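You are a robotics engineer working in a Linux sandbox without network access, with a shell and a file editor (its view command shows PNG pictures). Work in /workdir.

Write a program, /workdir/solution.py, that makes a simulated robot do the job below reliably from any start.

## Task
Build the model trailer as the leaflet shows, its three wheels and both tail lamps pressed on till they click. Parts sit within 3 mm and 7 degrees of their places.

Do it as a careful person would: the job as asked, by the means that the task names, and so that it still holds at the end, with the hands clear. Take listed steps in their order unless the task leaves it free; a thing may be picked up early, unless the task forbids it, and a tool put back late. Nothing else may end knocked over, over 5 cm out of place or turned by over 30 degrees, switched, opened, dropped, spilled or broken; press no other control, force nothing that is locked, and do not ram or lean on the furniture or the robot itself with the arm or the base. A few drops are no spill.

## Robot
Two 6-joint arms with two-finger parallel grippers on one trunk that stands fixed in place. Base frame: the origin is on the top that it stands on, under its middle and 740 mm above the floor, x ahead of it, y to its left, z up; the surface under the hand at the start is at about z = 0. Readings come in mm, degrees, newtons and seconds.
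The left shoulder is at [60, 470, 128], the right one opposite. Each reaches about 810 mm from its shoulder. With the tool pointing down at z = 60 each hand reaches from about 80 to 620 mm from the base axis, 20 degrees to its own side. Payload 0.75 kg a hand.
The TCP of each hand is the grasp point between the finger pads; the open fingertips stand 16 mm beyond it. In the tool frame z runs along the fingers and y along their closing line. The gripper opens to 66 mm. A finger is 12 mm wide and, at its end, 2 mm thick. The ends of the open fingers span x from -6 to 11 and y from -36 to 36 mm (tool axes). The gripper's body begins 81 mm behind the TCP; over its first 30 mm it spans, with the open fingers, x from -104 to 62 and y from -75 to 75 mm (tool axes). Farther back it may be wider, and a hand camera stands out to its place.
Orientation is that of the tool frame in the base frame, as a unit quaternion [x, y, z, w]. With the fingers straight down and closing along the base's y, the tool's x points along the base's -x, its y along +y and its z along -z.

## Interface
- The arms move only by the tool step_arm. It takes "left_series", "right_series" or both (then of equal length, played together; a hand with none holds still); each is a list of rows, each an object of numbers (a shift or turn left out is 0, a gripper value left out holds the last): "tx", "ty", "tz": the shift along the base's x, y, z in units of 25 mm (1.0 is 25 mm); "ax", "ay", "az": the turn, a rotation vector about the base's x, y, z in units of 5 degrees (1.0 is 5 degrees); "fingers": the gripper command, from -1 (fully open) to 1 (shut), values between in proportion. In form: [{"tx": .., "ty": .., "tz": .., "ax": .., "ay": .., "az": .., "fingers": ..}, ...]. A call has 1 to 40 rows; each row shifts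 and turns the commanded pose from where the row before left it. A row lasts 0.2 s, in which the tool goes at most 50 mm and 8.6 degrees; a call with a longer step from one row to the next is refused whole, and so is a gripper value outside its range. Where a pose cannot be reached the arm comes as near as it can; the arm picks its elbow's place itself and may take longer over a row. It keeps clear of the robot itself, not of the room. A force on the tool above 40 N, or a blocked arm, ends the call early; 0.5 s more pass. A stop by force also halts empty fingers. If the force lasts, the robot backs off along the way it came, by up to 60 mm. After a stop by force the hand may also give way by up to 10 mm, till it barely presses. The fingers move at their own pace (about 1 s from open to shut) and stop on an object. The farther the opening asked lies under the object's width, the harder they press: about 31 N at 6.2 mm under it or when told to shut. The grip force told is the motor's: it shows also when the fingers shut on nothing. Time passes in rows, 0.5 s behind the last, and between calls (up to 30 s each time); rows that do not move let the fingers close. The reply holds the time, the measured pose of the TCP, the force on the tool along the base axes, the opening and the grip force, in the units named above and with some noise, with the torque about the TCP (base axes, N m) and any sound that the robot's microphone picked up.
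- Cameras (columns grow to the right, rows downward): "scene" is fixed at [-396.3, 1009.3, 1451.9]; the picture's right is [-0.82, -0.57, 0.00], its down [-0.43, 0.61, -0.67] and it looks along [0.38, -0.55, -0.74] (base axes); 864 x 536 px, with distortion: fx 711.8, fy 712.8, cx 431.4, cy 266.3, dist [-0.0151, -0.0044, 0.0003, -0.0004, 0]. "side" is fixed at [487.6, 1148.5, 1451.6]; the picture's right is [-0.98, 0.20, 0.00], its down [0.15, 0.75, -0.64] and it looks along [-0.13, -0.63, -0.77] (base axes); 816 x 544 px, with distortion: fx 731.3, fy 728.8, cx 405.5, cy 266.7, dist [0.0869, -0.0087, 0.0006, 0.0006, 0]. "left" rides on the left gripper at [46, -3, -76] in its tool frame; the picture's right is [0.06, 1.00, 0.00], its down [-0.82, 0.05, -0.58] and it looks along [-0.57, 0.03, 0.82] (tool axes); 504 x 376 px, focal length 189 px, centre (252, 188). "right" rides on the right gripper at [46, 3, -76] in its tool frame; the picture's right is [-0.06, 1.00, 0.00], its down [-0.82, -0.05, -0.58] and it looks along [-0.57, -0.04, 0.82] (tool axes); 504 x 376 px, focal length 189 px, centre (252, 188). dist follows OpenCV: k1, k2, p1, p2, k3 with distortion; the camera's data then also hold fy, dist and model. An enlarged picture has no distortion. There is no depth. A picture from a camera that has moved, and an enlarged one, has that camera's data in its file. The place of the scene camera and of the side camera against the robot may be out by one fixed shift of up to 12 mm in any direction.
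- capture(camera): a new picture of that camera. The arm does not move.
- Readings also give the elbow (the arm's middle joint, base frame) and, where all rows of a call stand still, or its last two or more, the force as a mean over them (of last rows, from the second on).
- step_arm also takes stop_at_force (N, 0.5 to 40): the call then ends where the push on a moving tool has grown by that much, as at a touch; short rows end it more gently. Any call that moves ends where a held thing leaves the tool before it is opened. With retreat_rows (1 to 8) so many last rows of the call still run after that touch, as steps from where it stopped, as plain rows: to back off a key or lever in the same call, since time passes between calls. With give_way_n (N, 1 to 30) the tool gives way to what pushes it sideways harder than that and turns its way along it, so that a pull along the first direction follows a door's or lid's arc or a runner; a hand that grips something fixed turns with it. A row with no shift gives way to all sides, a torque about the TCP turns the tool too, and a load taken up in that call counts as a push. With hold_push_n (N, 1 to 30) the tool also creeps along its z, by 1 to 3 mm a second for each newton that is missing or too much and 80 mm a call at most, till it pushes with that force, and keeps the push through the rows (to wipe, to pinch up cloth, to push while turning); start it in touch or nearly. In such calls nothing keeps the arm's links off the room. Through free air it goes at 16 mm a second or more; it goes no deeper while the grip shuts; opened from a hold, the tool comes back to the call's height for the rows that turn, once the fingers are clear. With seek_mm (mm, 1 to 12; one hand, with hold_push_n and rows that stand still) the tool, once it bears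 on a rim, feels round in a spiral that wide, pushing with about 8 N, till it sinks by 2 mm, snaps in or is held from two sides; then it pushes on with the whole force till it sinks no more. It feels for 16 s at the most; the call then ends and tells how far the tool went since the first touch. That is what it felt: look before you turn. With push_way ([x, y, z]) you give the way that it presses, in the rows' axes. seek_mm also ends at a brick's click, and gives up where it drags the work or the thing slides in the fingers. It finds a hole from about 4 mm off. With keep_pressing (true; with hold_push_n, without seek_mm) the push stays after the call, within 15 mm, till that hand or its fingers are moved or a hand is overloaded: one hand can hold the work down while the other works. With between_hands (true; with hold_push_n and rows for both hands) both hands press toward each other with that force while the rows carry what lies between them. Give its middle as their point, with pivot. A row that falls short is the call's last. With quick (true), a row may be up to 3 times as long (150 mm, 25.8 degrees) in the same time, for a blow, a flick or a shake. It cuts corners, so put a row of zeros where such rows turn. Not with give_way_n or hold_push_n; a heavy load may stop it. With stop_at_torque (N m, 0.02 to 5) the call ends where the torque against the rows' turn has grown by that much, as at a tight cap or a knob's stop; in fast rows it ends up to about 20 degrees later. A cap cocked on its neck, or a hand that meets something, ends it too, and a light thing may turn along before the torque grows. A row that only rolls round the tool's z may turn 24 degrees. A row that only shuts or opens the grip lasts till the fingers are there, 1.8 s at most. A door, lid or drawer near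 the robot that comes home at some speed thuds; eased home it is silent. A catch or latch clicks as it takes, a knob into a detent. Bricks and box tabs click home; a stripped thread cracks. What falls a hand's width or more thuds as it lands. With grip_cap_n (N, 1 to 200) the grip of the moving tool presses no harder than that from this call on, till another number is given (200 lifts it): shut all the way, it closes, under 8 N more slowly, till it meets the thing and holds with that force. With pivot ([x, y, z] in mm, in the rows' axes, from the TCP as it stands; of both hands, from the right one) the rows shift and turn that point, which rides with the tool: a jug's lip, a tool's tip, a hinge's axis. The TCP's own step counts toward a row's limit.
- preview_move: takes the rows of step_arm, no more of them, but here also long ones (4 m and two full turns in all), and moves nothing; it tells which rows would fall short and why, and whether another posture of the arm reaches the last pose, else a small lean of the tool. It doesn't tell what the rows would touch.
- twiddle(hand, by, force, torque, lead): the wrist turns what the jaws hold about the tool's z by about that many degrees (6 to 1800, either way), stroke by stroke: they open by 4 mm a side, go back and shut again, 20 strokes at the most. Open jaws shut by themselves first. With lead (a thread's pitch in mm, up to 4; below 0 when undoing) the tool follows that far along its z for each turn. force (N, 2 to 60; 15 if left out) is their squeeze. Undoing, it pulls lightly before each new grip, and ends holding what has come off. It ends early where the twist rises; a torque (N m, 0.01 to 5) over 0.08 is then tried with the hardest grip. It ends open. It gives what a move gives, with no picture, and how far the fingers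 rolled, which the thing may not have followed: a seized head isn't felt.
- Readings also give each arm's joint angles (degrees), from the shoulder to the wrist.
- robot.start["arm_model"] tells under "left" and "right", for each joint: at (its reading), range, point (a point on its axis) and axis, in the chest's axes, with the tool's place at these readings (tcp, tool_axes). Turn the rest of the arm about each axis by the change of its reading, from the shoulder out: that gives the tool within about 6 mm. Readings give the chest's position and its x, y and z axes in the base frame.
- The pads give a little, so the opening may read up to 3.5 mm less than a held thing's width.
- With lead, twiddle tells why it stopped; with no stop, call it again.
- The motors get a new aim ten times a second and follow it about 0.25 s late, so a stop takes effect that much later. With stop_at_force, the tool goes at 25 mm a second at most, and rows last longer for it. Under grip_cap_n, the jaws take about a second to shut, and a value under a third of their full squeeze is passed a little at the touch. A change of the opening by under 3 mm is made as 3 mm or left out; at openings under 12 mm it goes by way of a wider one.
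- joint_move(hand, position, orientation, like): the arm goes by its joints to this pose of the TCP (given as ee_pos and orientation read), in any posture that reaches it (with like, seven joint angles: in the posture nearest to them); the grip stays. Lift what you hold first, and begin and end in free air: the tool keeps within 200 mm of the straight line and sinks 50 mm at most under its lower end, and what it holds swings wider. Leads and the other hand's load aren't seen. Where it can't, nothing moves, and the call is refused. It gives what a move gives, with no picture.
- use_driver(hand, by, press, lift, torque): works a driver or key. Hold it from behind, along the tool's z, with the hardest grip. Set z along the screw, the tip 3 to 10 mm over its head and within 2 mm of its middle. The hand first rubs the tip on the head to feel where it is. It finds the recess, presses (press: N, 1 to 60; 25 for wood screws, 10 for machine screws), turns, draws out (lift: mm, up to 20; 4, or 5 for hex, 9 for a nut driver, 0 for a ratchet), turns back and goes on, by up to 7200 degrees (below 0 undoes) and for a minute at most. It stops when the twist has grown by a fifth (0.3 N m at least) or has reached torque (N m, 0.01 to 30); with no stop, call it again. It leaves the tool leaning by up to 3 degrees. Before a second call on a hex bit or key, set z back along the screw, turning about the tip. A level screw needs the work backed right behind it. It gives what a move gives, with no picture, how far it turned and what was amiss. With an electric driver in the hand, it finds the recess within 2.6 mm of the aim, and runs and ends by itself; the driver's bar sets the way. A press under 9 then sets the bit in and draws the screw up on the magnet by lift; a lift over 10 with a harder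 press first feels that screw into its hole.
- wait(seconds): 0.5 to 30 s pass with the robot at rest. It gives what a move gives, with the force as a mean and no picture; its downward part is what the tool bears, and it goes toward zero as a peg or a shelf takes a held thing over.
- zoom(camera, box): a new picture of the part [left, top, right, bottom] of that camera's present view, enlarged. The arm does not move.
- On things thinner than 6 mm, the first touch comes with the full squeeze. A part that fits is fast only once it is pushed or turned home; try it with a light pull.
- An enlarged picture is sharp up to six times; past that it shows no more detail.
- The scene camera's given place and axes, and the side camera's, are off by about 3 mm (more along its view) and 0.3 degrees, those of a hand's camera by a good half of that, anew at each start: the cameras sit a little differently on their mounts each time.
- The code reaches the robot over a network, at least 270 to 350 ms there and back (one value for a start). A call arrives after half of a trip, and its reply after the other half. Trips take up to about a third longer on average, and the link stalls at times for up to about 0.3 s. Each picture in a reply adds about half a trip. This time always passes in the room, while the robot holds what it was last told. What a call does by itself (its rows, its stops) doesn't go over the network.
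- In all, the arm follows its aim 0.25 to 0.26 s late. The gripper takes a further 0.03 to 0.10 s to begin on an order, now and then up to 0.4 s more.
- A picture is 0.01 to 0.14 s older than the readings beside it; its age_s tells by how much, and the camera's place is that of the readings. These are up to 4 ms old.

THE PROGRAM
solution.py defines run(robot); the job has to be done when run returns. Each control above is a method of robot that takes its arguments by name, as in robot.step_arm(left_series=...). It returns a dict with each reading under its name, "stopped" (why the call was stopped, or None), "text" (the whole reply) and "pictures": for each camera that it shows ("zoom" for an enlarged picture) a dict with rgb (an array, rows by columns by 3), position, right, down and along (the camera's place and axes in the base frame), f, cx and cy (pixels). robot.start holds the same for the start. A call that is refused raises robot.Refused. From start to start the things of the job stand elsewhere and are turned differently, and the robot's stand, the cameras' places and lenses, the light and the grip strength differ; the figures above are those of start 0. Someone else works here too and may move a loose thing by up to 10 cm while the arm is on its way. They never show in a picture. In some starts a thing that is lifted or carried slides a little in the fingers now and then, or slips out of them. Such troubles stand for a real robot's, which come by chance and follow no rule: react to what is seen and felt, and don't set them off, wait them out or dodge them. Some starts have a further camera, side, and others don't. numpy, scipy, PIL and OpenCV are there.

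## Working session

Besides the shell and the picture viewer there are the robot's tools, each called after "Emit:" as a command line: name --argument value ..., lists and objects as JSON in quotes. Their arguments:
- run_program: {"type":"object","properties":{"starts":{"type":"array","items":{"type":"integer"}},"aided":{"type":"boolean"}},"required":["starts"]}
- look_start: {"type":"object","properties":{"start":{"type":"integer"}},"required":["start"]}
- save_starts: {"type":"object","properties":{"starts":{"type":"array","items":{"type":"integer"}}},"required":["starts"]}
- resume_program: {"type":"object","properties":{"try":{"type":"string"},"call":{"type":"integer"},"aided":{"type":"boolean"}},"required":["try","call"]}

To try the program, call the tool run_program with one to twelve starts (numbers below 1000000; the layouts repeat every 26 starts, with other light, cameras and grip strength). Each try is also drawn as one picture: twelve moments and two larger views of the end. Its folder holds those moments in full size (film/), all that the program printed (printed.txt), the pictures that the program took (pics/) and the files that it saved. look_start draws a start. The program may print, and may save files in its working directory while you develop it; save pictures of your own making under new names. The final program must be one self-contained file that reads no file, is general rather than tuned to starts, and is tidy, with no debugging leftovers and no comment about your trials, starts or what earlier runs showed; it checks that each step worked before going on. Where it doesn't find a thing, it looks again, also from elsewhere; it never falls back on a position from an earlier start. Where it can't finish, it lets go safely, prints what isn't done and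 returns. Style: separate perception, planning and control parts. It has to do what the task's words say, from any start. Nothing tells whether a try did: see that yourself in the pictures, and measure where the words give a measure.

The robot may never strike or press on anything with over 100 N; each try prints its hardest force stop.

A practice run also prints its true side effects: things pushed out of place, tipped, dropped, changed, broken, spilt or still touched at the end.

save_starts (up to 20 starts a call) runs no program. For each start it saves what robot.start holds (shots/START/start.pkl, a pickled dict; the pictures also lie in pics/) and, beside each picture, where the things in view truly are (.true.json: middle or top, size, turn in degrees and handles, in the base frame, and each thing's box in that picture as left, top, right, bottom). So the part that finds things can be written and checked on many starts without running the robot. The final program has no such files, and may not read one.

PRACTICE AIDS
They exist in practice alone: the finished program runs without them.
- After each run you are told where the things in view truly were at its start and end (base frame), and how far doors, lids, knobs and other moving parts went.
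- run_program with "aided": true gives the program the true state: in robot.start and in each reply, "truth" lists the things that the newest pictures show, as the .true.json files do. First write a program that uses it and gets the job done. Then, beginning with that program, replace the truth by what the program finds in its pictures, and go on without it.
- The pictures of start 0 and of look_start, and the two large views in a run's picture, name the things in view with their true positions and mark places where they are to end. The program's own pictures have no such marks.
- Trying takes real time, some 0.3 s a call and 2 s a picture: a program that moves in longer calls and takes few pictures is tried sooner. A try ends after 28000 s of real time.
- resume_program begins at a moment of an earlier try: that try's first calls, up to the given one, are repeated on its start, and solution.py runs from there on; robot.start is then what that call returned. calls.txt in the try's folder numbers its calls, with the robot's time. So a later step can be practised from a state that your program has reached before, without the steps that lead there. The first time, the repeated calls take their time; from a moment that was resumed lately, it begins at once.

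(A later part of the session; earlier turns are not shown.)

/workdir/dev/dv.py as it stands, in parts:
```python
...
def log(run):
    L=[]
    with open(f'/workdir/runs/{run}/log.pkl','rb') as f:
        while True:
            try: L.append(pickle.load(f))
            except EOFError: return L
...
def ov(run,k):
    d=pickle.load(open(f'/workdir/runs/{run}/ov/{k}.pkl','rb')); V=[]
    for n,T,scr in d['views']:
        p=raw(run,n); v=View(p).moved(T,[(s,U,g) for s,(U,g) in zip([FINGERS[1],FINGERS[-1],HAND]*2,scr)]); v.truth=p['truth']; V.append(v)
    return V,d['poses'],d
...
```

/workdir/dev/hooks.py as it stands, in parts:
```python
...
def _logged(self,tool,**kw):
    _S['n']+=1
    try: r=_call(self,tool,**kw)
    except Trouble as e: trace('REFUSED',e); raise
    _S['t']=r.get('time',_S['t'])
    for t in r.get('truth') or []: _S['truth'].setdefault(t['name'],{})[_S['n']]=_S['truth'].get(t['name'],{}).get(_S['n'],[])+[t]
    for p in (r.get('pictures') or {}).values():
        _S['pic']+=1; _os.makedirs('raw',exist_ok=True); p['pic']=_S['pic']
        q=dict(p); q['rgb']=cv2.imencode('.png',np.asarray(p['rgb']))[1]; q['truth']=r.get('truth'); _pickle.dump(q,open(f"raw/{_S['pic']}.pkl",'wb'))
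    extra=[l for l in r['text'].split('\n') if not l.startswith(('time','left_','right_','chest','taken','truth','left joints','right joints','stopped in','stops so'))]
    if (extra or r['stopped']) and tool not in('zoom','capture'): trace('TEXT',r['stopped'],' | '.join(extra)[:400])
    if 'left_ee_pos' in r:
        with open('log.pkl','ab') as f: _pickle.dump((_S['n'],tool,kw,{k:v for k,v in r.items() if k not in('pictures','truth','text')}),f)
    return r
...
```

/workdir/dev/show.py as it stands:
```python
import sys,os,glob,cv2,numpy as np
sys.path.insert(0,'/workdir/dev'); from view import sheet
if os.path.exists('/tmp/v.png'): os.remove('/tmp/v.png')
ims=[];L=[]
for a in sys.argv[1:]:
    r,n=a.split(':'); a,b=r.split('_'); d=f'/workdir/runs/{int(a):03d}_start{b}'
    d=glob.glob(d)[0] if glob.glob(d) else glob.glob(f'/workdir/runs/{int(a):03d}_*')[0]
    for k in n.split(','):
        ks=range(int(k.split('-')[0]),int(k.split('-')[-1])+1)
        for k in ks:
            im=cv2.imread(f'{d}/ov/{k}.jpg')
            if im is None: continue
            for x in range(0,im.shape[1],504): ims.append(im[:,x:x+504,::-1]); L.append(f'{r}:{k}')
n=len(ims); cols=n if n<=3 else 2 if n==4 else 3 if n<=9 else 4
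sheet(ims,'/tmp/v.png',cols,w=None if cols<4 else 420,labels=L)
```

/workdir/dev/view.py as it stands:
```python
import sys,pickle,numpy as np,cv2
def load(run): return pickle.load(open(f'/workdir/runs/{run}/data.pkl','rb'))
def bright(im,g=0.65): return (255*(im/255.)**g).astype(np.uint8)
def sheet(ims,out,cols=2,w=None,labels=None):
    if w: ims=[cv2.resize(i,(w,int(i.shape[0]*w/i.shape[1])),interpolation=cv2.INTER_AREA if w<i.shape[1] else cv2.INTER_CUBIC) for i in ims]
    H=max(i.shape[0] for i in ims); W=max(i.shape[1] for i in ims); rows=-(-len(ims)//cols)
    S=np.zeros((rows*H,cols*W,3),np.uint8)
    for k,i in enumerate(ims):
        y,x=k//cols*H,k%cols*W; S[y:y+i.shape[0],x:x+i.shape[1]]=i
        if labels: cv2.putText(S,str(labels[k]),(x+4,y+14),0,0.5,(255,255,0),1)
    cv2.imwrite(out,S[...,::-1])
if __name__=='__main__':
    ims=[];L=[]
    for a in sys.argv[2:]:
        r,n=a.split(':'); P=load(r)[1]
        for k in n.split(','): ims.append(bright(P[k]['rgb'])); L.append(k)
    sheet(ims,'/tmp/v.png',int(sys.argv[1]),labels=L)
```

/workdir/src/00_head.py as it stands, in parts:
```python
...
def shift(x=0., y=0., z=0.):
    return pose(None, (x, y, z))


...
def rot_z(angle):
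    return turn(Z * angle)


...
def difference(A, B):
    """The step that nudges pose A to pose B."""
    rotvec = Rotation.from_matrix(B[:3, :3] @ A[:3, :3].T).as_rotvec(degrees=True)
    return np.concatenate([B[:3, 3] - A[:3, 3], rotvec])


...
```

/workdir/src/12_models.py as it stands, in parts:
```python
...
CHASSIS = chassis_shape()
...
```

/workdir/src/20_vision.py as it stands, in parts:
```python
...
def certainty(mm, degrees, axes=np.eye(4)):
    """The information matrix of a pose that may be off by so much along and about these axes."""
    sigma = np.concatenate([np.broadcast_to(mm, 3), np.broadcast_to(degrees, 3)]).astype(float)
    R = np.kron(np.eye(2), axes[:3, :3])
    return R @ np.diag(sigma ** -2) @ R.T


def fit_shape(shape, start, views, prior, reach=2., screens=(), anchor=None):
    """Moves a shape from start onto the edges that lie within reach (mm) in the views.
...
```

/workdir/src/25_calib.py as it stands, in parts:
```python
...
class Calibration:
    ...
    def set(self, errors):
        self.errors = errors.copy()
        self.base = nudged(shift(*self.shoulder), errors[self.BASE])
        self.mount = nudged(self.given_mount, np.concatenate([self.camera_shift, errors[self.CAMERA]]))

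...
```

Emit:
run_program --starts '[6,7,16]' --aided true

```text
start 6: the program ran to its end; ended at 501 s after 274 calls; force stops 0; side effects: none; picture: runs/010_start6/film.png
truly, at the start (base frame, mm): trailer chassis middle [298.0, -15.0, 46.0], turned -162.0 degrees; trailer mudguard middle [300.0, 372.0, 15.0], turned -90.0 degrees; long side board middle [370.0, 350.0, 22.0], turned -90.0 degrees; short end board middle [370.0, 224.0, 22.0], turned -90.0 degrees; jerry can middle [220.0, -230.0, 26.0], turned -90.0 degrees; trailer mudguard middle [162.0, 350.0, 9.0], turned -88.0 degrees; long side board middle [430.0, 350.0, 22.0], turned -90.0 degrees; short end board middle [430.0, 224.0, 22.0], turned -90.0 degrees; jerry can middle [162.0, -206.0, 20.0], turned -149.0 degrees; model gas bottle middle [220.0, -332.0, 25.0], turned -90.0 degrees; model tool chest middle [285.0, -260.0, 18.0], turned -90.0 degrees; roof rack middle [395.0, -330.0, 21.0], turned -90.0 degrees; roof tent case middle [285.0, -380.0, 16.0], turned -90.0 degrees; trailer wheel middle [235.0, 393.0, 32.0], turned -90.0 degrees; trailer wheel middle [235.0, 308.0, 32.0], turned -90.0 degrees; trailer wheel middle [235.0, 223.0, 32.0], turned -90.0 degrees
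truly, at the end (base frame, mm): trailer chassis middle [299.0, -17.0, 46.0], turned -162.0 degrees; trailer mudguard middle [300.0, 372.0, 15.0], turned -90.0 degrees; long side board middle [370.0, 350.0, 22.0], turned -90.0 degrees; short end board middle [370.0, 224.0, 22.0], turned -90.0 degrees; jerry can middle [220.0, -230.0, 26.0], turned -90.0 degrees; trailer mudguard middle [217.0, 24.0, 53.0], turned -162.0 degrees; long side board middle [229.0, -8.0, 57.0], turned 28.0 degrees; short end board middle [316.0, -12.0, 82.0], turned -72.0 degrees; jerry can middle [162.0, -206.0, 20.0], turned -149.0 degrees; model gas bottle middle [339.0, -5.0, 65.0], turned 152.0 degrees; model tool chest middle [244.0, -35.0, 58.0], turned 18.0 degrees; roof rack middle [395.0, -330.0, 21.0], turned -90.0 degrees; roof tent case middle [243.0, -34.0, 80.0], turned -163.0 degrees; trailer wheel middle [235.0, 393.0, 32.0], turned -90.0 degrees; trailer wheel middle [235.0, 308.0, 32.0], turned -90.0 degrees; trailer wheel middle [236.0, 223.0, 32.0], turned -91.0 degrees

start 7: the program ran to its end; ended at 529 s after 284 calls; force stops 0; side effects: none; picture: runs/010_start7/film.png
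truly, at the start (base frame, mm): trailer chassis middle [296.0, 33.0, 46.0], turned -160.0 degrees; trailer mudguard middle [300.0, 372.0, 15.0], turned -90.0 degrees; long side board middle [370.0, 350.0, 22.0], turned -90.0 degrees; short end board middle [370.0, 224.0, 22.0], turned -90.0 degrees; jerry can middle [220.0, -230.0, 26.0], turned -90.0 degrees; trailer mudguard middle [171.0, 301.0, 12.0], turned -93.0 degrees; long side board middle [430.0, 350.0, 22.0], turned -90.0 degrees; short end board middle [430.0, 224.0, 22.0], turned -90.0 degrees; jerry can middle [143.0, -232.0, 20.0], turned 18.0 degrees; model gas bottle middle [220.0, -332.0, 25.0], turned -90.0 degrees; model tool chest middle [285.0, -260.0, 18.0], turned -90.0 degrees; roof rack middle [395.0, -330.0, 21.0], turned -90.0 degrees; roof tent case middle [285.0, -380.0, 16.0], turned -90.0 degrees; trailer wheel middle [236.0, 393.0, 32.0], turned -90.0 degrees; trailer wheel middle [236.0, 308.0, 32.0], turned -90.0 degrees; trailer wheel middle [236.0, 223.0, 32.0], turned -90.0 degrees
truly, at the end (base frame, mm): trailer chassis middle [297.0, 34.0, 46.0], turned -160.0 degrees; trailer mudguard middle [300.0, 371.0, 15.0], turned -89.0 degrees; long side board middle [229.0, 55.0, 62.0], turned -160.0 degrees; short end board middle [313.0, 40.0, 82.0], turned 110.0 degrees; jerry can middle [326.0, 76.0, 66.0], turned 20.0 degrees; trailer mudguard middle [214.0, 72.0, 53.0], turned 20.0 degrees; long side board middle [430.0, 352.0, 22.0], turned -89.0 degrees; short end board middle [433.0, 231.0, 22.0], turned -89.0 degrees; jerry can middle [143.0, -232.0, 20.0], turned 18.0 degrees; model gas bottle middle [279.0, -308.0, 25.0], turned -86.0 degrees; model tool chest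 middle [243.0, 15.0, 58.0], turned 20.0 degrees; roof rack middle [395.0, -330.0, 21.0], turned -90.0 degrees; roof tent case middle [242.0, 15.0, 80.0], turned -160.0 degrees; trailer wheel middle [235.0, 394.0, 32.0], turned -89.0 degrees; trailer wheel middle [237.0, 267.0, 31.0], turned 91.0 degrees; trailer wheel middle [393.0, 125.0, 16.0], turned 67.0 degrees

start 16: the program ran to its end; ended at 516 s after 281 calls; force stops 0; side effects: none; picture: runs/010_start16/film.png
truly, at the start (base frame, mm): trailer chassis middle [303.0, 35.0, 46.0], turned -162.0 degrees; trailer mudguard middle [300.0, 372.0, 15.0], turned -90.0 degrees; long side board middle [370.0, 350.0, 22.0], turned -90.0 degrees; short end board middle [370.0, 224.0, 22.0], turned -90.0 degrees; jerry can middle [219.0, -205.0, 26.0], turned -21.0 degrees; trailer mudguard middle [300.0, 248.0, 15.0], turned -90.0 degrees; long side board middle [430.0, 350.0, 22.0], turned -90.0 degrees; short end board middle [430.0, 224.0, 22.0], turned -90.0 degrees; jerry can middle [149.0, -285.0, 20.0], turned -179.0 degrees; model gas bottle middle [220.0, -332.0, 25.0], turned -90.0 degrees; model tool chest middle [285.0, -260.0, 18.0], turned -90.0 degrees; roof rack middle [395.0, -330.0, 21.0], turned -90.0 degrees; roof tent case middle [285.0, -380.0, 16.0], turned -90.0 degrees; trailer wheel middle [235.0, 393.0, 32.0], turned -90.0 degrees; trailer wheel middle [235.0, 308.0, 32.0], turned -90.0 degrees; trailer wheel middle [235.0, 223.0, 32.0], turned -90.0 degrees
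truly, at the end (base frame, mm): trailer chassis middle [304.0, 34.0, 46.0], turned -167.0 degrees; trailer mudguard middle [297.0, 369.0, 15.0], turned -89.0 degrees; long side board middle [366.0, 348.0, 22.0], turned -89.0 degrees; short end board middle [367.0, 222.0, 22.0], turned -89.0 degrees; jerry can middle [337.0, 73.0, 66.0], turned -167.0 degrees; trailer mudguard middle [226.0, 82.0, 53.0], turned 13.0 degrees; long side board middle [239.0, 63.0, 62.0], turned -167.0 degrees; short end board middle [321.0, 38.0, 62.0], turned 102.0 degrees; jerry can middle [149.0, -285.0, 20.0], turned -179.0 degrees; model gas bottle middle [344.0, 43.0, 65.0], turned 135.0 degrees; model tool chest middle [248.0, 22.0, 58.0], turned 13.0 degrees; roof rack middle [395.0, -330.0, 21.0], turned -90.0 degrees; roof tent case middle [191.0, 3.0, 59.0], turned -167.0 degrees; trailer wheel middle [231.0, 391.0, 32.0], turned -89.0 degrees; trailer wheel middle [232.0, 306.0, 32.0], turned -89.0 degrees; trailer wheel middle [392.0, 65.0, 50.0], turned -33.0 degrees
```

```bash
cd /workdir && sed -i "s/'left joints','right joints'/'left joints','right joints'/" dev/hooks.py; cat > dev/o.sh <<'E'
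#!/bin/bash
# o.sh run start [grep pattern] [width]
grep -v "joints allow\|CHECKPOINT" /workdir/runs/$(printf %03d $1)_start$2*/out.txt | grep -E "${3:-.}" | sed -E 's/ +/ /g; s/\[ /[/g; s/ \]/]/g; s/([^0-9])0\./\1./g' | cut -c1-${4:-170}
E
chmod +x dev/o.sh; dev/o.sh 10 6 | grep -v "sight\|found\|track" | head -130; grep TEXT runs/010_start*/out.txt | grep -v "None left joints allow a turn about the tool's z of: .\{10,18\}$" | grep -v "None right joints allow a turn about the tool's z of: .\{10,18\}$" | cut -c1-330 | head -30
```

```text
#7 10s fingers True [-1.24 -.73 3.66]
#26 58s fingers True [.85 -1.62 -1.37]
#40 98s calibrated [1.08 .9 1.42 .86 .58 1.16 .98 1.56 1.38 .79 .68 .89] [236.29 -36.15] -162.66 [.02 .05 . -2.29 .92 3.09 -.03 -.17 .65 .08 -.28 . -1.1 -.68 -.31 .01 -. 
#42 102s survey [ov14]
#52 113s survey [ov23]
#62 126s === plan left mudguard [.38 . -.92] 24
#64 132s pick mudguard .96 [1.27 -.02 .74 . .01 .01] [ov33]
#68 140s gripped 22.90 24 miss [.14 -.43 -3.81 -1.35 .26 -.22] moved [.1 .39 -.29 .07 .08 .02]
#74 150s gauge [.91 .34 .58] chassis [. .06 .03] cams [.29 .37 .99 .14 .27 .12] 
 inhand [-1.91 .11 .56 .07 -.29 .16] mono [-.26 -.04 .52 .05 .21 .1] off [-2.97 .31 20.91 -.1 1.32 -.12] [ov35]
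#75 154s down [1.16 -.05 10.97 .26 -1.56 .39] [.1 -5.8 9.9]
#77 154s gauge [.91 .31 .61] chassis [-.01 -.01 -.01] cams [.21 .06 1.19 .27 .29 .06] 
 inhand [.27 -. .03 .12 .99 .09] mono [-.35 -.01 .69 .16 .4 .2] off [-2.1 .86 9.63 .19 .43 .26] [ov36]
#80 158s gauge [.91 .33 .57] chassis [.03 -.09 .] cams [-.2 -.55 -.54 .2 .43 -.14] 
 inhand [-1.26 -.07 2. -.6 -.44 -.32] mono [-2.31 -.58 1.96 -.42 .76 -.37] off [-2.02 .9 23.65 -.12 1.66 .46] [ov37]
#81 162s down [.76 -.7 10.8 .08 -1.49 -.05] [-.6 -6.8 11.1]
#83 162s gauge [.91 .38 .53] chassis [. .07 -.] cams [.4 -.06 .91 .26 .34 .13] 
 inhand [-.09 .2 -.61 -.15 1.41 .52] mono [-2.17 -.65 1.37 -.4 -.34 .07] off [-1.42 1.97 9.11 -.18 -.08 -.86] [ov38]
#86 165s gauge [.91 .39 .68] chassis [-.02 -.06 .01] cams [-.41 -.62 -.21 .24 .33 .11] 
 inhand [-.13 -.86 1.18 1.04 -.66 .45] mono [-3.09 -.07 2.4 .26 .62 .93] off [-1.51 2.44 23.43 .98 1.33 -.81] [ov39]
#87 170s down [.07 -.75 10.04 .19 -1.29 -.04] [-.9 -6.3 10.6]
#89 170s gauge [.91 .36 .52] chassis [.08 .02 -.02] cams [.46 .22 1.06 .31 .35 .09] 
 inhand [-.67 -.35 -1.36 .93 -.07 .82] mono [-3.35 .13 .86 .34 1.41 1.95] off [-.09 2.23 9.63 .61 1.39 -1.27] [ov40]
#92 173s gauge [.9 .3 .63] chassis [-.07 -.09 .02] cams [.65 -.08 .75 .14 .18 -.34] 
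 inhand [-.92 .28 .89 -.62 1.21 -.97] mono [-3.96 -.46 1.06 .61 .38 .87] off [-1.54 .9 24.77 -.02 -.48 1.45] [ov41]
#93 178s down [.53 -.02 10.27 .25 -1.16 -.05] [. -6.3 9.4]
#95 178s gauge [.91 .37 .66] chassis [.13 .1 -.02] cams [.11 .05 1.19 .41 .3 .02] 
 inhand [.19 .22 -.68 -.28 .77 .21] mono [-1.92 .09 .36 -.36 1.73 .88] off [-1.68 1.15 9.46 -.15 .4 -.52] [ov42]
#99 184s gauge [.37 .3 .68] chassis [-.75 .08 1.18] cams [-.13 .03 -1.35 .22 .08 .09] 
 inhand [2.41 -.24 1.53 .32 .85 -.14] mono [-1.64 .44 3.1 -.11 2.08 .84] off [-5.19 1.03 5.62 .54 .69 -1.02] [ov43]
#103 190s PLACED left mudguard .96 .92 [-.13 -.24 -.31 -.07 -.06 .17] [ov44]
#104 195s TROUBLE no grasp takes the tail lamp to its place
#107 201s === plan tool chest [. . -1.] 28
#110 212s pick tool chest .91 [.14 .35 .91 .02 -. -.11] [ov45]
#114 220s gripped 26.90 28 miss [.22 2.82 -3.35 1.02 .17 -.05] moved [-.07 -.02 -.51 -.01 -.17 .]
#120 230s gauge [.93 .93 .67] chassis [.02 .12 -.01] cams [.52 .41 .44 .05 -.01 .03] 
 inhand [-1.32 .06 1.51 -.1 .93 .86] mono [-.2 .09 2.26 1.77 -4.91 1.4] off [1.37 .32 14.98 -.27 -.48 -.92] [ov47]
#121 234s down [-1. -.68 3.04 .66 -.33 -.14] [.9 2.5 3.4]
#123 234s gauge [.91 .91 .84] chassis [.02 -.04 .] cams [.15 .46 .26 .2 .05 .04] 
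 inhand [.07 .26 -1.02 -.99 -.03 -.67] mono [.28 -.62 .69 -.45 -3.41 -.37] off [.63 -.3 4.31 -1.5 .61 .68] [ov48]
#126 237s gauge [.92 .9 .76] chassis [-.14 -.26 .12] cams [.39 .15 .27 .11 -.06 -.01] 
 inhand [.01 -.15 1.17 .74 -.79 .12] mono [-.2 -.17 2.07 .66 -2.02 .41] off [-.16 .15 14.73 .4 1.41 -.13] [ov49]
#127 241s down [-1.24 -.89 3.83 .89 -.56 -.13] [.4 2.5 6.1]
#129 241s gauge [.92 .92 .75] chassis [.04 . .] cams [.16 .34 .16 .17 .02 .02] 
 inhand [-.08 -.8 -.29 1.86 .12 -.24] mono [-.24 .46 1.61 2.23 -1.8 .14] off [.93 1.09 4.29 1.23 .72 .14] [ov50]
#132 244s gauge [.92 .91 .76] chassis [-.03 -.04 -.01] cams [.32 .09 .51 .05 -.08 -.] 
 inhand [.1 -.17 .23 .42 -.01 .09] mono [-.22 .21 2. 1.75 -2.1 -.01] off [-.3 -.9 20.23 -.4 .84 -.12] [ov51]
#133 249s down [-.74 -1.3 2.72 .53 -.43 -.28] [1.7 1.9 3.5]
#135 249s gauge [.93 .92 .81] chassis [.05 .07 .01] cams [.09 .1 .43 .07 -.03 .02] 
 inhand [-.27 -.17 -.89 .65 -.09 -.34] mono [-.47 .15 1.1 1.71 -1.54 -.56] off [.48 1.18 3.65 .28 .76 .1] [ov52]
#138 252s gauge [.93 .9 .76] chassis [-.04 -.09 -.02] cams [.53 .04 .43 .01 -. .02] 
 inhand [.31 .09 .93 -.59 .21 .39] mono [-.16 .04 2.11 1.2 -2.34 -.08] off [.81 -.28 19.38 -1.3 .43 -.41] [ov53]
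#139 257s down [-.95 -1.38 1.51 .84 -.7 .03] [.9 2.8 4.3]
#141 257s gauge [.93 .93 .85] chassis [-.02 .03 .02] cams [.15 .22 .36 .07 -.05 .01] 
 inhand [-.46 .13 -1.22 -.19 -1.34 -.15] mono [-.54 .07 .7 .91 -.68 -.1] off [.21 .84 2.8 -.81 2.17 .23] [ov54]
#144 259s gauge [.92 .93 .82] chassis [-.01 -.22 .07] cams [.47 .43 .31 .09 -.04 .03] 
 inhand [-.07 -.23 .24 .68 .78 -.07] mono [-.71 .31 1.01 1.96 -1.02 -.15] off [.5 .72 1.98 .11 -.12 .02] [ov55]
#148 266s PLACED tool chest .96 .94 [.68 .38 1.75 .39 2.54 -.24] [ov56]
#149 268s TROUBLE no grasp takes the jerry can to its place
#152 273s === plan gas bottle [.13 . -.99] 20
#154 281s pick gas bottle .89 [.67 -.14 .08 -.01 . 11.88] [ov57]
#158 289s gripped 18.30 20 miss [2.18 1.93 -1.97 -.38 -.08 .01] moved [-.01 -.1 -.3 . . .]
#164 301s gauge [.92 .88 .84] chassis [-.03 . -.03] cams [.01 .51 .43 -.02 .02 .06] 
 inhand [.47 -.13 -1.09 . .08 .] mono [.05 -.01 -.17 .13 -.03 .] off [.5 1.53 22.86 .57 .5 -.22] [ov59]
#165 305s down [-.27 -1.28 6.25 -.27 -.77 -.15] [.3 2.1 4.2]
#167 305s gauge [.91 .87 .83] chassis [.01 -.04 .01] cams [-.06 .52 .35 -.01 .04 .01] 
 inhand [-.7 -.03 .58 -.03 -.45 -.] mono [.04 -.46 -.6 -.32 -.01 -.01] off [.23 1.07 5.26 .96 .65 -.09] [ov60]
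#170 308s gauge [.92 .84 .76] chassis [-.14 -.37 -.18] cams [.01 .77 .41 .01 .03 .01] 
 inhand [-.71 -.03 -.03 .11 -1.57 .02] mono [.05 -.12 -.28 .02 -.02 .] off [.37 1.7 -.1 2.28 .09 -.16] [ov61]
#174 315s PLACED gas bottle .88 .90 [.22 .45 1.68 .94 -.01 -.] [ov62]
#175 320s === plan spare wheel [.61 . -.79] 52.40
#177 328s pick wheel .36 [-18.48 -1.45 7.67 -. -. -4.48] [ov63]
#181 336s gripped .00 52.40 miss [-.52 -.15 -4.77 .05 1.17 .05] moved [.45 1.3 -1.92 .15 -.03 -.05]
#181 336s TROUBLE the grip missed
#184 342s === plan left side board [. . -1.] 4
#186 348s pick long board .91 [.73 -5.6 6.97 -. . .34] [ov64]
#190 356s gripped 2.70 4 miss [1.63 -.23 -4.22 -1.04 -.07 -.1] moved [-.29 -.2 -.49 -.08 .08 .]
#197 376s gauge [.9 .35 .58] chassis [-.07 -.03 .01] cams [-.97 .03 1.53 .17 .15 .24] 
 inhand [-1.28 -.43 -1.64 -.19 -.91 -.16] mono [1.2 .2 -.68 .81 -3.12 -.01] off [-1.98 .29 43.99 .06 -1.91 -.4] [ov66]
#198 381s down [-.03 -1.86 38.04 -1.14 .51 -.02] [1.4 -4.3 6.5]
#200 381s gauge [.89 .29 .53] chassis [.06 .03 .01] cams [-1.03 -.2 2.3 .18 .08 .14] 
 inhand [.37 -.2 1.34 .53 -.13 .21] mono [-.68 -.45 1.29 -1.88 4.48 -.34] off [-3.53 1.96 29.37 -.12 -1.02 -.23] [ov67]
#203 385s gauge [.89 .35 .56] chassis [-.05 .04 -.] cams [-1.09 .1 2.19 .12 -.03 .24] 
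 inhand [-1.94 .45 -1.18 -.15 .2 -1.04] mono [1.43 .6 -2.56 -1.24 5.53 -.54] off [-3.34 5.61 19.47 1.69 -.57 1.28] [ov68]
#207 392s PLACED left side board .93 .60 [-.26 -.87 .75 .87 -.84 .33] [ov69]
#208 395s === plan front end board [.13 . -.99] 4
#210 399s pick short board .90 [-1. .28 .67 -.01 . .29] [ov70]
#214 407s gripped 2.70 4 miss [1.91 -.68 -3.29 .62 -.17 .04] moved [.61 -.49 -.2 -.16 -.17 .02]
#220 415s gauge [.85 .33 .67] chassis [-.06 . -.02] cams [.12 .1 1.2 .07 .11 -.08] 
 inhand [-1.12 .8 -1.85 -1.36 .63 .22] mono [-.75 -.05 1.3 -.49 1. .06] off [.54 2.4 44.45 1.42 .08 -.] [ov72]
#221 420s down [-.4 -1.26 33.36 -.93 -.51 -.11] [2.8 -7.2 12.6]
#223 420s gauge [.87 .32 .7] chassis [-.07 .02 -.02] cams [-.05 -.06 .09 .02 .27 -.27] 
 inhand [.59 -.17 1.05 .44 1.65 -.06] mono [-.09 .61 3.35 -.28 -.56 -.02] off [.11 1.25 33.08 -.07 .61 .08] [ov73]
#226 423s gauge [.87 .33 .72] chassis [.05 -.01 .03] cams [.02 .22 .94 -.07 .15 -.29] 
 inhand [.05 .35 -.88 -.75 .07 .09] mono [-.55 .11 .67 -.16 .82 -.06] off [-2.23 -.13 41.54 .51 .06 .16] [ov74]
#227 427s down [.74 -1.26 33.31 -1.34 -.34 .1] [2.9 -5.2 11.7]
#229 427s gauge [.88 .33 .66] chassis [-.02 -.04 -.03] cams [.27 .18 .42 .04 .02 -.35] 
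 inhand [.08 .05 .69 .05 1.09 -.05] mono [-1.28 1.05 2.57 .2 1.63 .06] off [1.28 2.13 32.63 -.28 -.3 .13] [ov75]
#232 430s gauge [.87 .4 .65] chassis [.16 -.24 -.23] cams [-.56 .67 -.57 .48 .44 -.67] 
 inhand [.73 .19 1.7 -.2 .66 .05] mono [-1.19 .42 2.65 -.17 1.73 -.06] off [-.75 3.27 45.01 .73 -1.09 .61] [ov76]
#233 434s down [-.38 -.68 33.13 -.86 -.55 .11] [.8 -2.1 8.3]
#235 434s gauge [.86 .31 .77] chassis [-.03 -.14 -.] cams [-.51 .48 -1.06 .21 .31 -.59] 
 inhand [-2.68 .02 .06 -.05 -.66 .05] mono [-1.64 2.93 2.36 .19 1.36 .02] off [3.18 1.7 33.22 .25 -1.29 -.04] [ov77]
#238 437s gauge [.88 .36 .78] chassis [-.31 .02 .02] cams [-.45 .33 -1.61 .17 -.12 -.51] 
 inhand [.04 -.46 .42 1.07 -.03 .41] mono [.7 -.43 -.81 -2.5 -1.73 .39] off [1.2 1.6 41.12 -1.29 -.35 -.5] [ov78]
#239 442s down [2.1 -.78 32.54 -1.52 -.78 .] [.6 1. 7.3]
#241 442s gauge [.86 .37 .75] chassis [.02 .07 .] cams [-.58 .55 -1.63 .3 .23 -.36] 
 inhand [.34 .03 -.22 -.09 1.54 -.12] mono [-.68 1.68 1.89 -1.37 -.38 .26] off [1.45 3.71 32.5 .65 -.24 -.13] [ov79]
#245 449s gauge [.76 .52 .51] chassis [.22 -1.83 -.44] cams [-.39 .58 -2.2 -.42 -.03 .32] 
 inhand [.19 -.07 .92 -.21 -1.84 -1.74] mono [-1.23 3.97 3.43 3.34 .77 -.02] off [2.73 -.41 17.71 .07 -4.47 1.35] [ov80]
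#249 456s PLACED front end board .84 .61 [-1.51 .2 6.64 -.53 -.8 -.01] [ov81]
#250 460s TROUBLE no grasp takes the roof rack to its place
#252 464s === plan tent case [. . -1.] 50
#254 468s pick tent case .86 [.09 .45 .55 4.7 .19 .03] [ov82]
#258 476s gripped 48.90 50 miss [1.83 1.71 -3.08 -.56 -.46 .32] moved [-.41 .2 -.77 .01 .17 .17]
#264 487s gauge [.8 .67 .78] chassis [.05 -.06 -.02] cams [.27 .22 .14 .02 -.1 .01] 
 inhand [-.31 -.43 .89 1.97 -.04 .17] mono [-.17 .1 .43 1.07 1.15 .12] off [1.68 1.4 14.2 1.71 .41 .15] [ov84]
#265 491s down [-.34 -1.52 2.39 .14 -.44 -.09] [.4 .8 3.3]
#267 491s gauge [.81 .83 .75] chassis [-.1 .01 .] cams [.05 .04 -.06 -.1 -.11 .02] 
 inhand [.03 -.13 .14 .99 . -.] mono [-.12 .12 .53 1.49 1.07 .15] off [.49 1.71 2.23 .84 .56 .03] [ov85]
#270 494s gauge [.79 .84 .73] chassis [.11 .03 .01] cams [.35 .23 -.07 -.11 -.08 .02] 
 inhand [.03 -.12 .12 .39 .27 .01] mono [-.15 .21 .62 1.91 .67 .11] off [1.15 1.85 -3.95 .61 .05 -.05] [ov86]
#274 500s PLACED tent case .84 .53 [1.09 -1.21 1.24 4.21 .62 -1.24] [ov87]
```

```bash
cd /workdir && python dev/show.py 10_6:35,47,59,63,64,66,44,62
```

```text
(no output)
```

View /tmp/v.png

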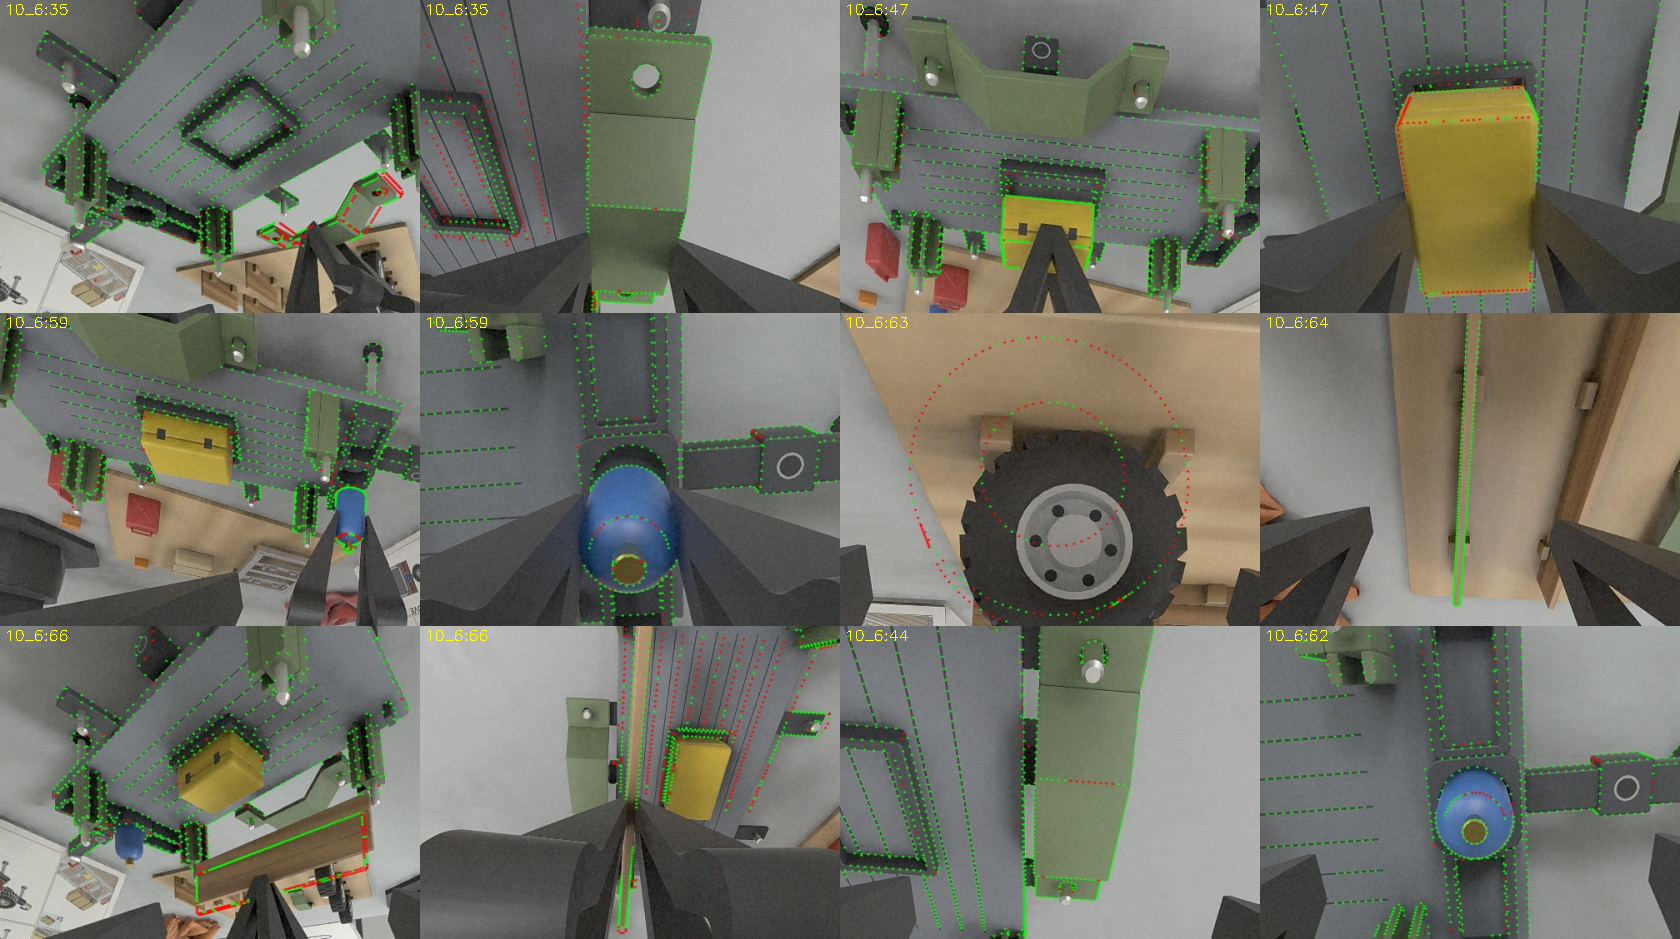

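```bash
cd /workdir && dev/o.sh 10 6 "calibrated|found" 400; for s in 7 16; do dev/o.sh 10 $s "calibrated|fingers|PLACED|TROUBLE|TEXT|push|gripped" 330; done; cat > /tmp/t1.py <<'E'
exec(open('/workdir/dev/dv.py').read())
for run,ks in (('010_start6',(35,36,37,43,44,47,59,66,67,69,72,73)),):
  for k in ks:
    V,P,d=ov(run,k); o=[]
    for v in V:
        f=fit_shape(CHASSIS,P[0],[v],certainty(10,3),7); f=fit_shape(CHASSIS,f.T,[v],certainty(10,3),2); o.append(f)
        print(k,round(f.support,2),difference(shift(236.29,-36.15)@rot_z(-162.66),f.T),end=' | ')
    print()
E
python /tmp/t1.py
```

```text
#40 98s calibrated [1.08 .9 1.42 .86 .58 1.16 .98 1.56 1.38 .79 .68 .89] [236.29 -36.15] -162.66 [.02 .05 . -2.29 .92 3.09 -.03 -.17 .65 .08 -.28 . -1.1 -.68 -.31 .01 -. .01] [-.14 .13 .28 -1.47 3.39 -.24 .03 .17 .63 -.2 -.25 -. .01 .44 -.58 .02 -.03 -.]
#43 102s found tail lamp .55 [-1.87 .62 4.13] [.05 .99 .09] [ov15]
#44 102s found tail lamp .86 [2.58 4.92 9.77] [. . 1.] [ov16]
#45 102s found tool chest .87 [-10.23 -3.69 .76] [. . 1.] [ov17]
#46 102s found jerry can .75 [-9.97 -2.96 -.03] [. . 1.] [ov18]
#47 102s found jerry can .63 [-11.1 -1.48 .46] [-. 1. .] [ov19]
#48 102s found gas bottle .89 [-11.15 -3.09 -.02] [-. . 1.] [ov20]
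#49 102s found roof rack .82 [-11.02 -4.5 .16] [. . 1.] [ov21]
#50 102s found tent case .86 [-11.41 -3.22 1.48] [.08 . 1.] [ov22]
#53 113s found wheel .57 [-1.61 -3.92 .31] [1. . .] [ov24]
#54 113s found wheel .51 [-5.24 -4.09 -11.] [1. -.03 .02] [ov25]
#55 113s found wheel .63 [-6.25 -8.85 -13.46] [1. . .01] [ov26]
#56 113s found mudguard .93 [-2.75 -4.02 .37] [. . 1.] [ov27]
#57 113s found mudguard .82 [-3.66 -3. -.09] [. -. 1.] [ov28]
#58 113s found long board .88 [-2.76 -5.28 .23] [-. . 1.] [ov29]
#59 113s found long board .93 [-2.8 -5.44 1.09] [-. . 1.] [ov30]
#60 113s found short board .78 [-4.08 -5.21 -.02] [-. . 1.] [ov31]
#61 113s found short board .91 [-3.75 -5.82 .28] [-. -. 1.] [ov32]
#7 10s fingers True [.86 -2.39 .37]
#28 64s fingers True [.37 .76 -1.83]
#40 93s calibrated [.75 1.76 1.71 .91 1.46 .78 .98 1.38 1.18 1.2 1.35 .53 .93] [242.23 14.19] -159.66 [-.73 -.1 -.02 2.1 .07 5.1 -.18 -1.37 .66 .16 .02 -. -.11 1.49 -.2 .06 .03 -.01] [-. -.34 -.25 -.48 .89 -.3 .18 1.37 -.3 .24 .6 -. .87 .16 .23 -.01 .04 -.]
#68 135s gripped 22.70 24 miss [.63 -2.34 -3.22 .53 .04 .2] moved [.09 .2 -.5 -.13 -.12 .29]
#84 161s PLACED left mudguard .94 .95 [-.15 -.34 -.12 -.14 -.2 .09] [ov38]
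#91 181s gripped 17.30 18 miss [2.14 2.62 -3.78 -.74 -.39 .23] moved [-.41 -.2 -.3 .01 .17 -.07]
#101 201s push 8 [-.55 .05 -5.75 .54 -.1 -.1] [-.2 -2.4 7.6] 17.30
#102 203s push 14 [-.21 1. -.3 .34 .06 .12] [-.6 .1 15.2] 17.30
#103 206s push 20 [.08 1.03 -1.53 .72 -.11 .01] [-1.5 -1.1 21.9] 17.30
#104 208s push 26 [-1.44 2.75 -3.21 .94 -.07 .24] [-3.4 -3.8 26.6] 17.30
#111 216s PLACED left tail lamp .89 .56 [1.96 -2.01 1.23 -.05 1.41 -.22] [ov44]
#118 233s gripped 26.70 28 miss [1.23 .76 1.11 .21 -.32 -.37] moved [.4 .11 -.31 .08 -.08 .]
#134 257s PLACED tool chest .96 .93 [-. -.76 1.68 -.64 2.19 .14] [ov50]
#141 271s gripped 27.80 29 miss [1. 1.47 1.22 .27 .15 -.05] moved [.1 -.1 -.1 -.1 .06 -.1]
#157 295s PLACED left jerry can .88 .81 [.31 .89 .24 .73 -.24 -.29] [ov56]
#165 318s gripped .00 20 miss [.44 1.21 .49 .25 -.05 .14] moved [-.2 -.2 -.2 . . .]
#165 318s TROUBLE the grip missed
#174 341s gripped 50.50 52.40 miss [-.08 -1.49 -3.95 -.31 -.94 .04] moved [.18 .37 -.3 -.15 -.14 .07]
#203 385s push 8 [2.54 -1.81 -9.88 -.9 -1.71 -.09] [2.1 -.9 2.9] 50.50
#204 387s push 14 [.41 -.45 -5.31 -1.69 .31 .04] [. 4.8 14.4] 50.50
#205 390s push 20 [.61 -1.55 .09 -.76 -.19 .01] [1. 5.5 20.] 50.50
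#206 392s push 26 [.8 -1.05 -.4 -.88 -.3 -.08] [-3.6 10.1 28.3] 50.50
#213 399s PLACED spare wheel .82 .39 [-1.39 1.32 .25 2.44 1.21 .] [ov69]
#220 419s gripped 2.70 4 miss [.61 .29 -.08 .09 -.16 -.21] moved [-.32 -.47 -.42 -.17 .17 -.65]
#236 443s PLACED left side board .88 .96 [-.26 .24 3.65 -.52 -3.47 .2] [ov75]
#243 458s gripped 3.00 4 miss [.28 -.19 -.38 .04 -.13 -.15] moved [-.39 .01 -.3 .07 .09 .]
#259 485s PLACED front end board .87 .55 [2.33 -.48 3.01 .18 -2.16 -.25] [ov81]
#260 489s TROUBLE no grasp takes the roof rack to its place
#268 505s gripped 48.90 50 miss [1.16 1.03 2.07 .24 -.08 -.4] moved [-.1 -.09 -.31 .08 -.08 .]
#284 528s PLACED tent case .90 .67 [.82 -.84 -1.58 9.75 -.19 .05] [ov87]
#7 9s fingers True [-4.15 -.33 1.69]
#28 62s fingers True [-2.59 -.32 .74]
#40 92s calibrated [.35 2.07 1.19 1.54 1.14 .51 1.61 1.11 .91 1.44 1.31 .65 .97] [248.79 15.79] -162.66 [.18 -.27 -.15 -1.76 -.93 2.39 .06 .4 1.3 .1 .29 . 1.1 .41 -.35 -.1 .22 -.] [.06 .14 -.53 -.82 1.18 .95 -.06 -.4 -.3 .08 .19 . .62 .09 -.68 .07 . .]
#68 133s gripped 22.80 24 miss [.14 -.99 -5.68 1.21 .03 -.42] moved [-.5 .29 -1.11 .16 .16 -.16]
#84 159s PLACED left mudguard .90 .95 [.04 .25 .19 -.28 -.15 -.01] [ov38]
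#91 175s gripped .00 18 miss [.9 1.32 -3.71 -.85 .3 .09] moved [.01 -.99 -.49 -.32 .06 -.13]
#91 175s TROUBLE the grip missed
#100 196s gripped 26.90 28 miss [.71 1.36 -4.42 .98 .16 -.09] moved [-.01 .11 -.51 .16 .01 .]
#116 220s PLACED tool chest .94 .94 [.96 -.28 2.29 .37 1.84 .08] [ov45]
#123 235s gripped 27.80 29 miss [1.33 .83 -3.88 -.19 .82 .16] moved [-1.27 -1.01 -.88 -.52 .32 .11]
#140 265s PLACED left jerry can .89 .78 [-.24 .29 .88 1.02 .16 .04] [ov51]
#148 287s gripped 18.40 20 miss [.68 1.05 -3.32 -.53 .48 .33] moved [.2 .11 -.41 .06 -.22 .]
#164 313s PLACED gas bottle .81 .87 [-.02 .07 1.05 1.09 -.59 .] [ov57]
#171 334s gripped 50.40 52.40 miss [-.48 -.1 -5.18 -.34 1.07 -.12] moved [.71 .62 -.41 -.03 -.16 .12]
#200 376s push 8 [.23 .19 -9.27 -.8 .17 .07] [-2.8 3.5 11.1] 50.40
#201 379s push 14 [1.38 -.03 -.79 -.51 -.16 .24] [-.9 4.2 15.] 50.40
#202 381s push 20 [4.38 2.8 -5.96 -.44 . .7] [-1.3 8. 21.3] 50.10
#203 384s push 26 [.78 -.53 -1. -.66 -.18 -.1] [-2.7 10.5 27.2] 49.90
#210 391s PLACED spare wheel .86 .22 [.14 -.77 .32 -2.31 -.34 .02] [ov69]
#217 405s gripped 2.80 4 miss [.34 -.09 1.41 .19 .08 -.08] moved [-1.02 .07 -.64 .23 .41 -.17]
#233 431s PLACED left side board .88 .93 [1.16 .32 3.15 -.45 -2.27 .08] [ov75]
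#240 445s gripped 2.80 4 miss [-.07 -.51 1.04 -.23 -.03 -.32] moved [-.29 -.1 -.29 -.08 .08 .]
#256 472s PLACED front end board .91 .99 [-.36 -.05 .87 .19 1.34 -.15] [ov81]
#257 477s TROUBLE no grasp takes the roof rack to its place
#265 492s gripped 48.80 50 miss [.83 -.19 -2.33 -1. -.4 -.05] moved [-.99 -.31 -.58 -.17 .32 -.16]
#281 515s PLACED tent case .79 .74 [-2.72 -2.83 -2.89 -.21 .81 -.05] [ov87]
35 0.91 [ 3.47 -2.   -0.04 -0.09 -0.01 -0.28] | 35 0.67 [ 1.62 -5.46 -2.94 -4.56  0.41 -0.66] | 
36 0.92 [ 3.38 -2.38  0.25 -0.14 -0.05 -0.34] | 36 0.58 [ 3.76 -3.51 -2.49 -2.98  0.15 -0.84] | 
37 0.91 [ 3.   -3.02 -1.6  -0.05  0.15 -0.54] | 37 0.6 [ 2.22 -5.48 -2.66 -4.64 -0.08 -0.49] | 
43 0.91 [ 3.25 -2.48  0.21 -3.7  -1.36 -0.32] | 43 0.38 [ 8.3  -5.5  -6.79 -5.35 -1.29 -3.09] | 
44 0.64 [-1.38  2.24  1.04  2.84  1.69 -0.26] | 
47 0.83 [ 0.49 -0.07  0.09  0.05  0.04  0.07] | 47 0.54 [1.77 0.45 0.11 0.18 0.16 0.04] | 
59 0.78 [ 0.04 -0.64  0.28 -0.08  0.05  0.24] | 59 0.81 [-0.05 -0.61  0.49 -0.05  0.11  0.29] | 
66 0.78 [ 1.77 -3.88  0.31 -0.07 -0.12 -0.11] | 66 0.71 [ 0.39 -0.74 -0.15  0.06  0.    0.03] | 
67 0.78 [ 1.77 -4.08  0.98 -0.09 -0.2  -0.21] | 67 0.75 [ 0.44 -1.08  0.24 -0.11 -0.15  0.07] | 
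69 0.77 [ 0.26 -1.08  0.2   0.    0.02  0.12] | 
72 0.7 [ 2.34 -3.15 -0.05 -0.13 -0.1  -0.41] | 72 0.71 [-0.27 -1.41  0.3   0.05 -0.05  0.08] | 
73 0.71 [ 2.09 -3.44 -1.08 -0.28  0.1  -0.59] | 73 0.71 [-0.2  -1.3   0.12  0.1  -0.01  0.07] | 
```

```bash
cd /workdir && grep -h TEXT runs/010_start*/out.txt | sed -E 's/^#[0-9]+ [0-9]+s //; s/-?[0-9.]+/N/g' | sort | uniq -c | cut -c1-400; cat > /tmp/t1.py <<'E'
exec(open('/workdir/dev/dv.py').read())
for s in (6,7,16):
    L=log(f'010_start{s}'); keys=set()
    for n,tool,kw,r in L:
        keys|=set(r)
        if n in (75,121): print(s,n,r['left_joint angles'],r['right_joint angles'])
        for k in r:
            if 'sound' in k or 'heard' in k or 'micro' in k: print(s,n,k,r[k])
print(keys)
E
python /tmp/t1.py; python dev/show.py 10_7:40,41,43,44,68,69 10_16:68,69
```

```text
6 75 [81.5, 28.5, 0.0, 80.3, -27.5, 75.6, 109.3] [72.6, -20.7, 0.0, 133.2, 5.0, 14.9, -3.8]
6 121 [69.2, -16.5, 0.0, 129.1, 1.8, 17.0, -1.3] [68.2, 24.3, 0.0, 84.1, 0.2, 65.7, 50.5]
7 75 [62.1, 22.0, 0.0, 89.9, 15.7, 74.7, 84.4] [73.9, -11.2, 0.0, 125.0, 1.5, 16.9, -1.8]
16 75 [68.5, 18.7, 0.0, 93.4, -4.1, 69.5, 88.9] [72.8, -11.0, 0.0, 124.7, 2.8, 16.6, -3.9]
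16 121 [55.2, -28.1, 0.0, 139.1, -1.7, 21.1, 1.8] [43.6, 4.8, 0.0, 120.5, 22.2, 64.6, 52.8]
{'left_gripper_force', 'right_ee_pos', 'right_finger_gap', 'right_wrist_torque', 'right_orientation', 'right_joint angles', "left joints allow a turn about the tool's z of", 'left_finger_gap', 'right_contact_force', 'chest position', 'right_mean force', "right joints allow a turn about the tool's z of", 'left_wrist_torque', 'stopped', 'left_orientation', 'left_mean force', 'left_contact_force', 'left_joint angles', 'right_gripper_force', 'time', 'left_elbow', 'left_ee_pos', 'right_elbow', 'chest axes'}
```

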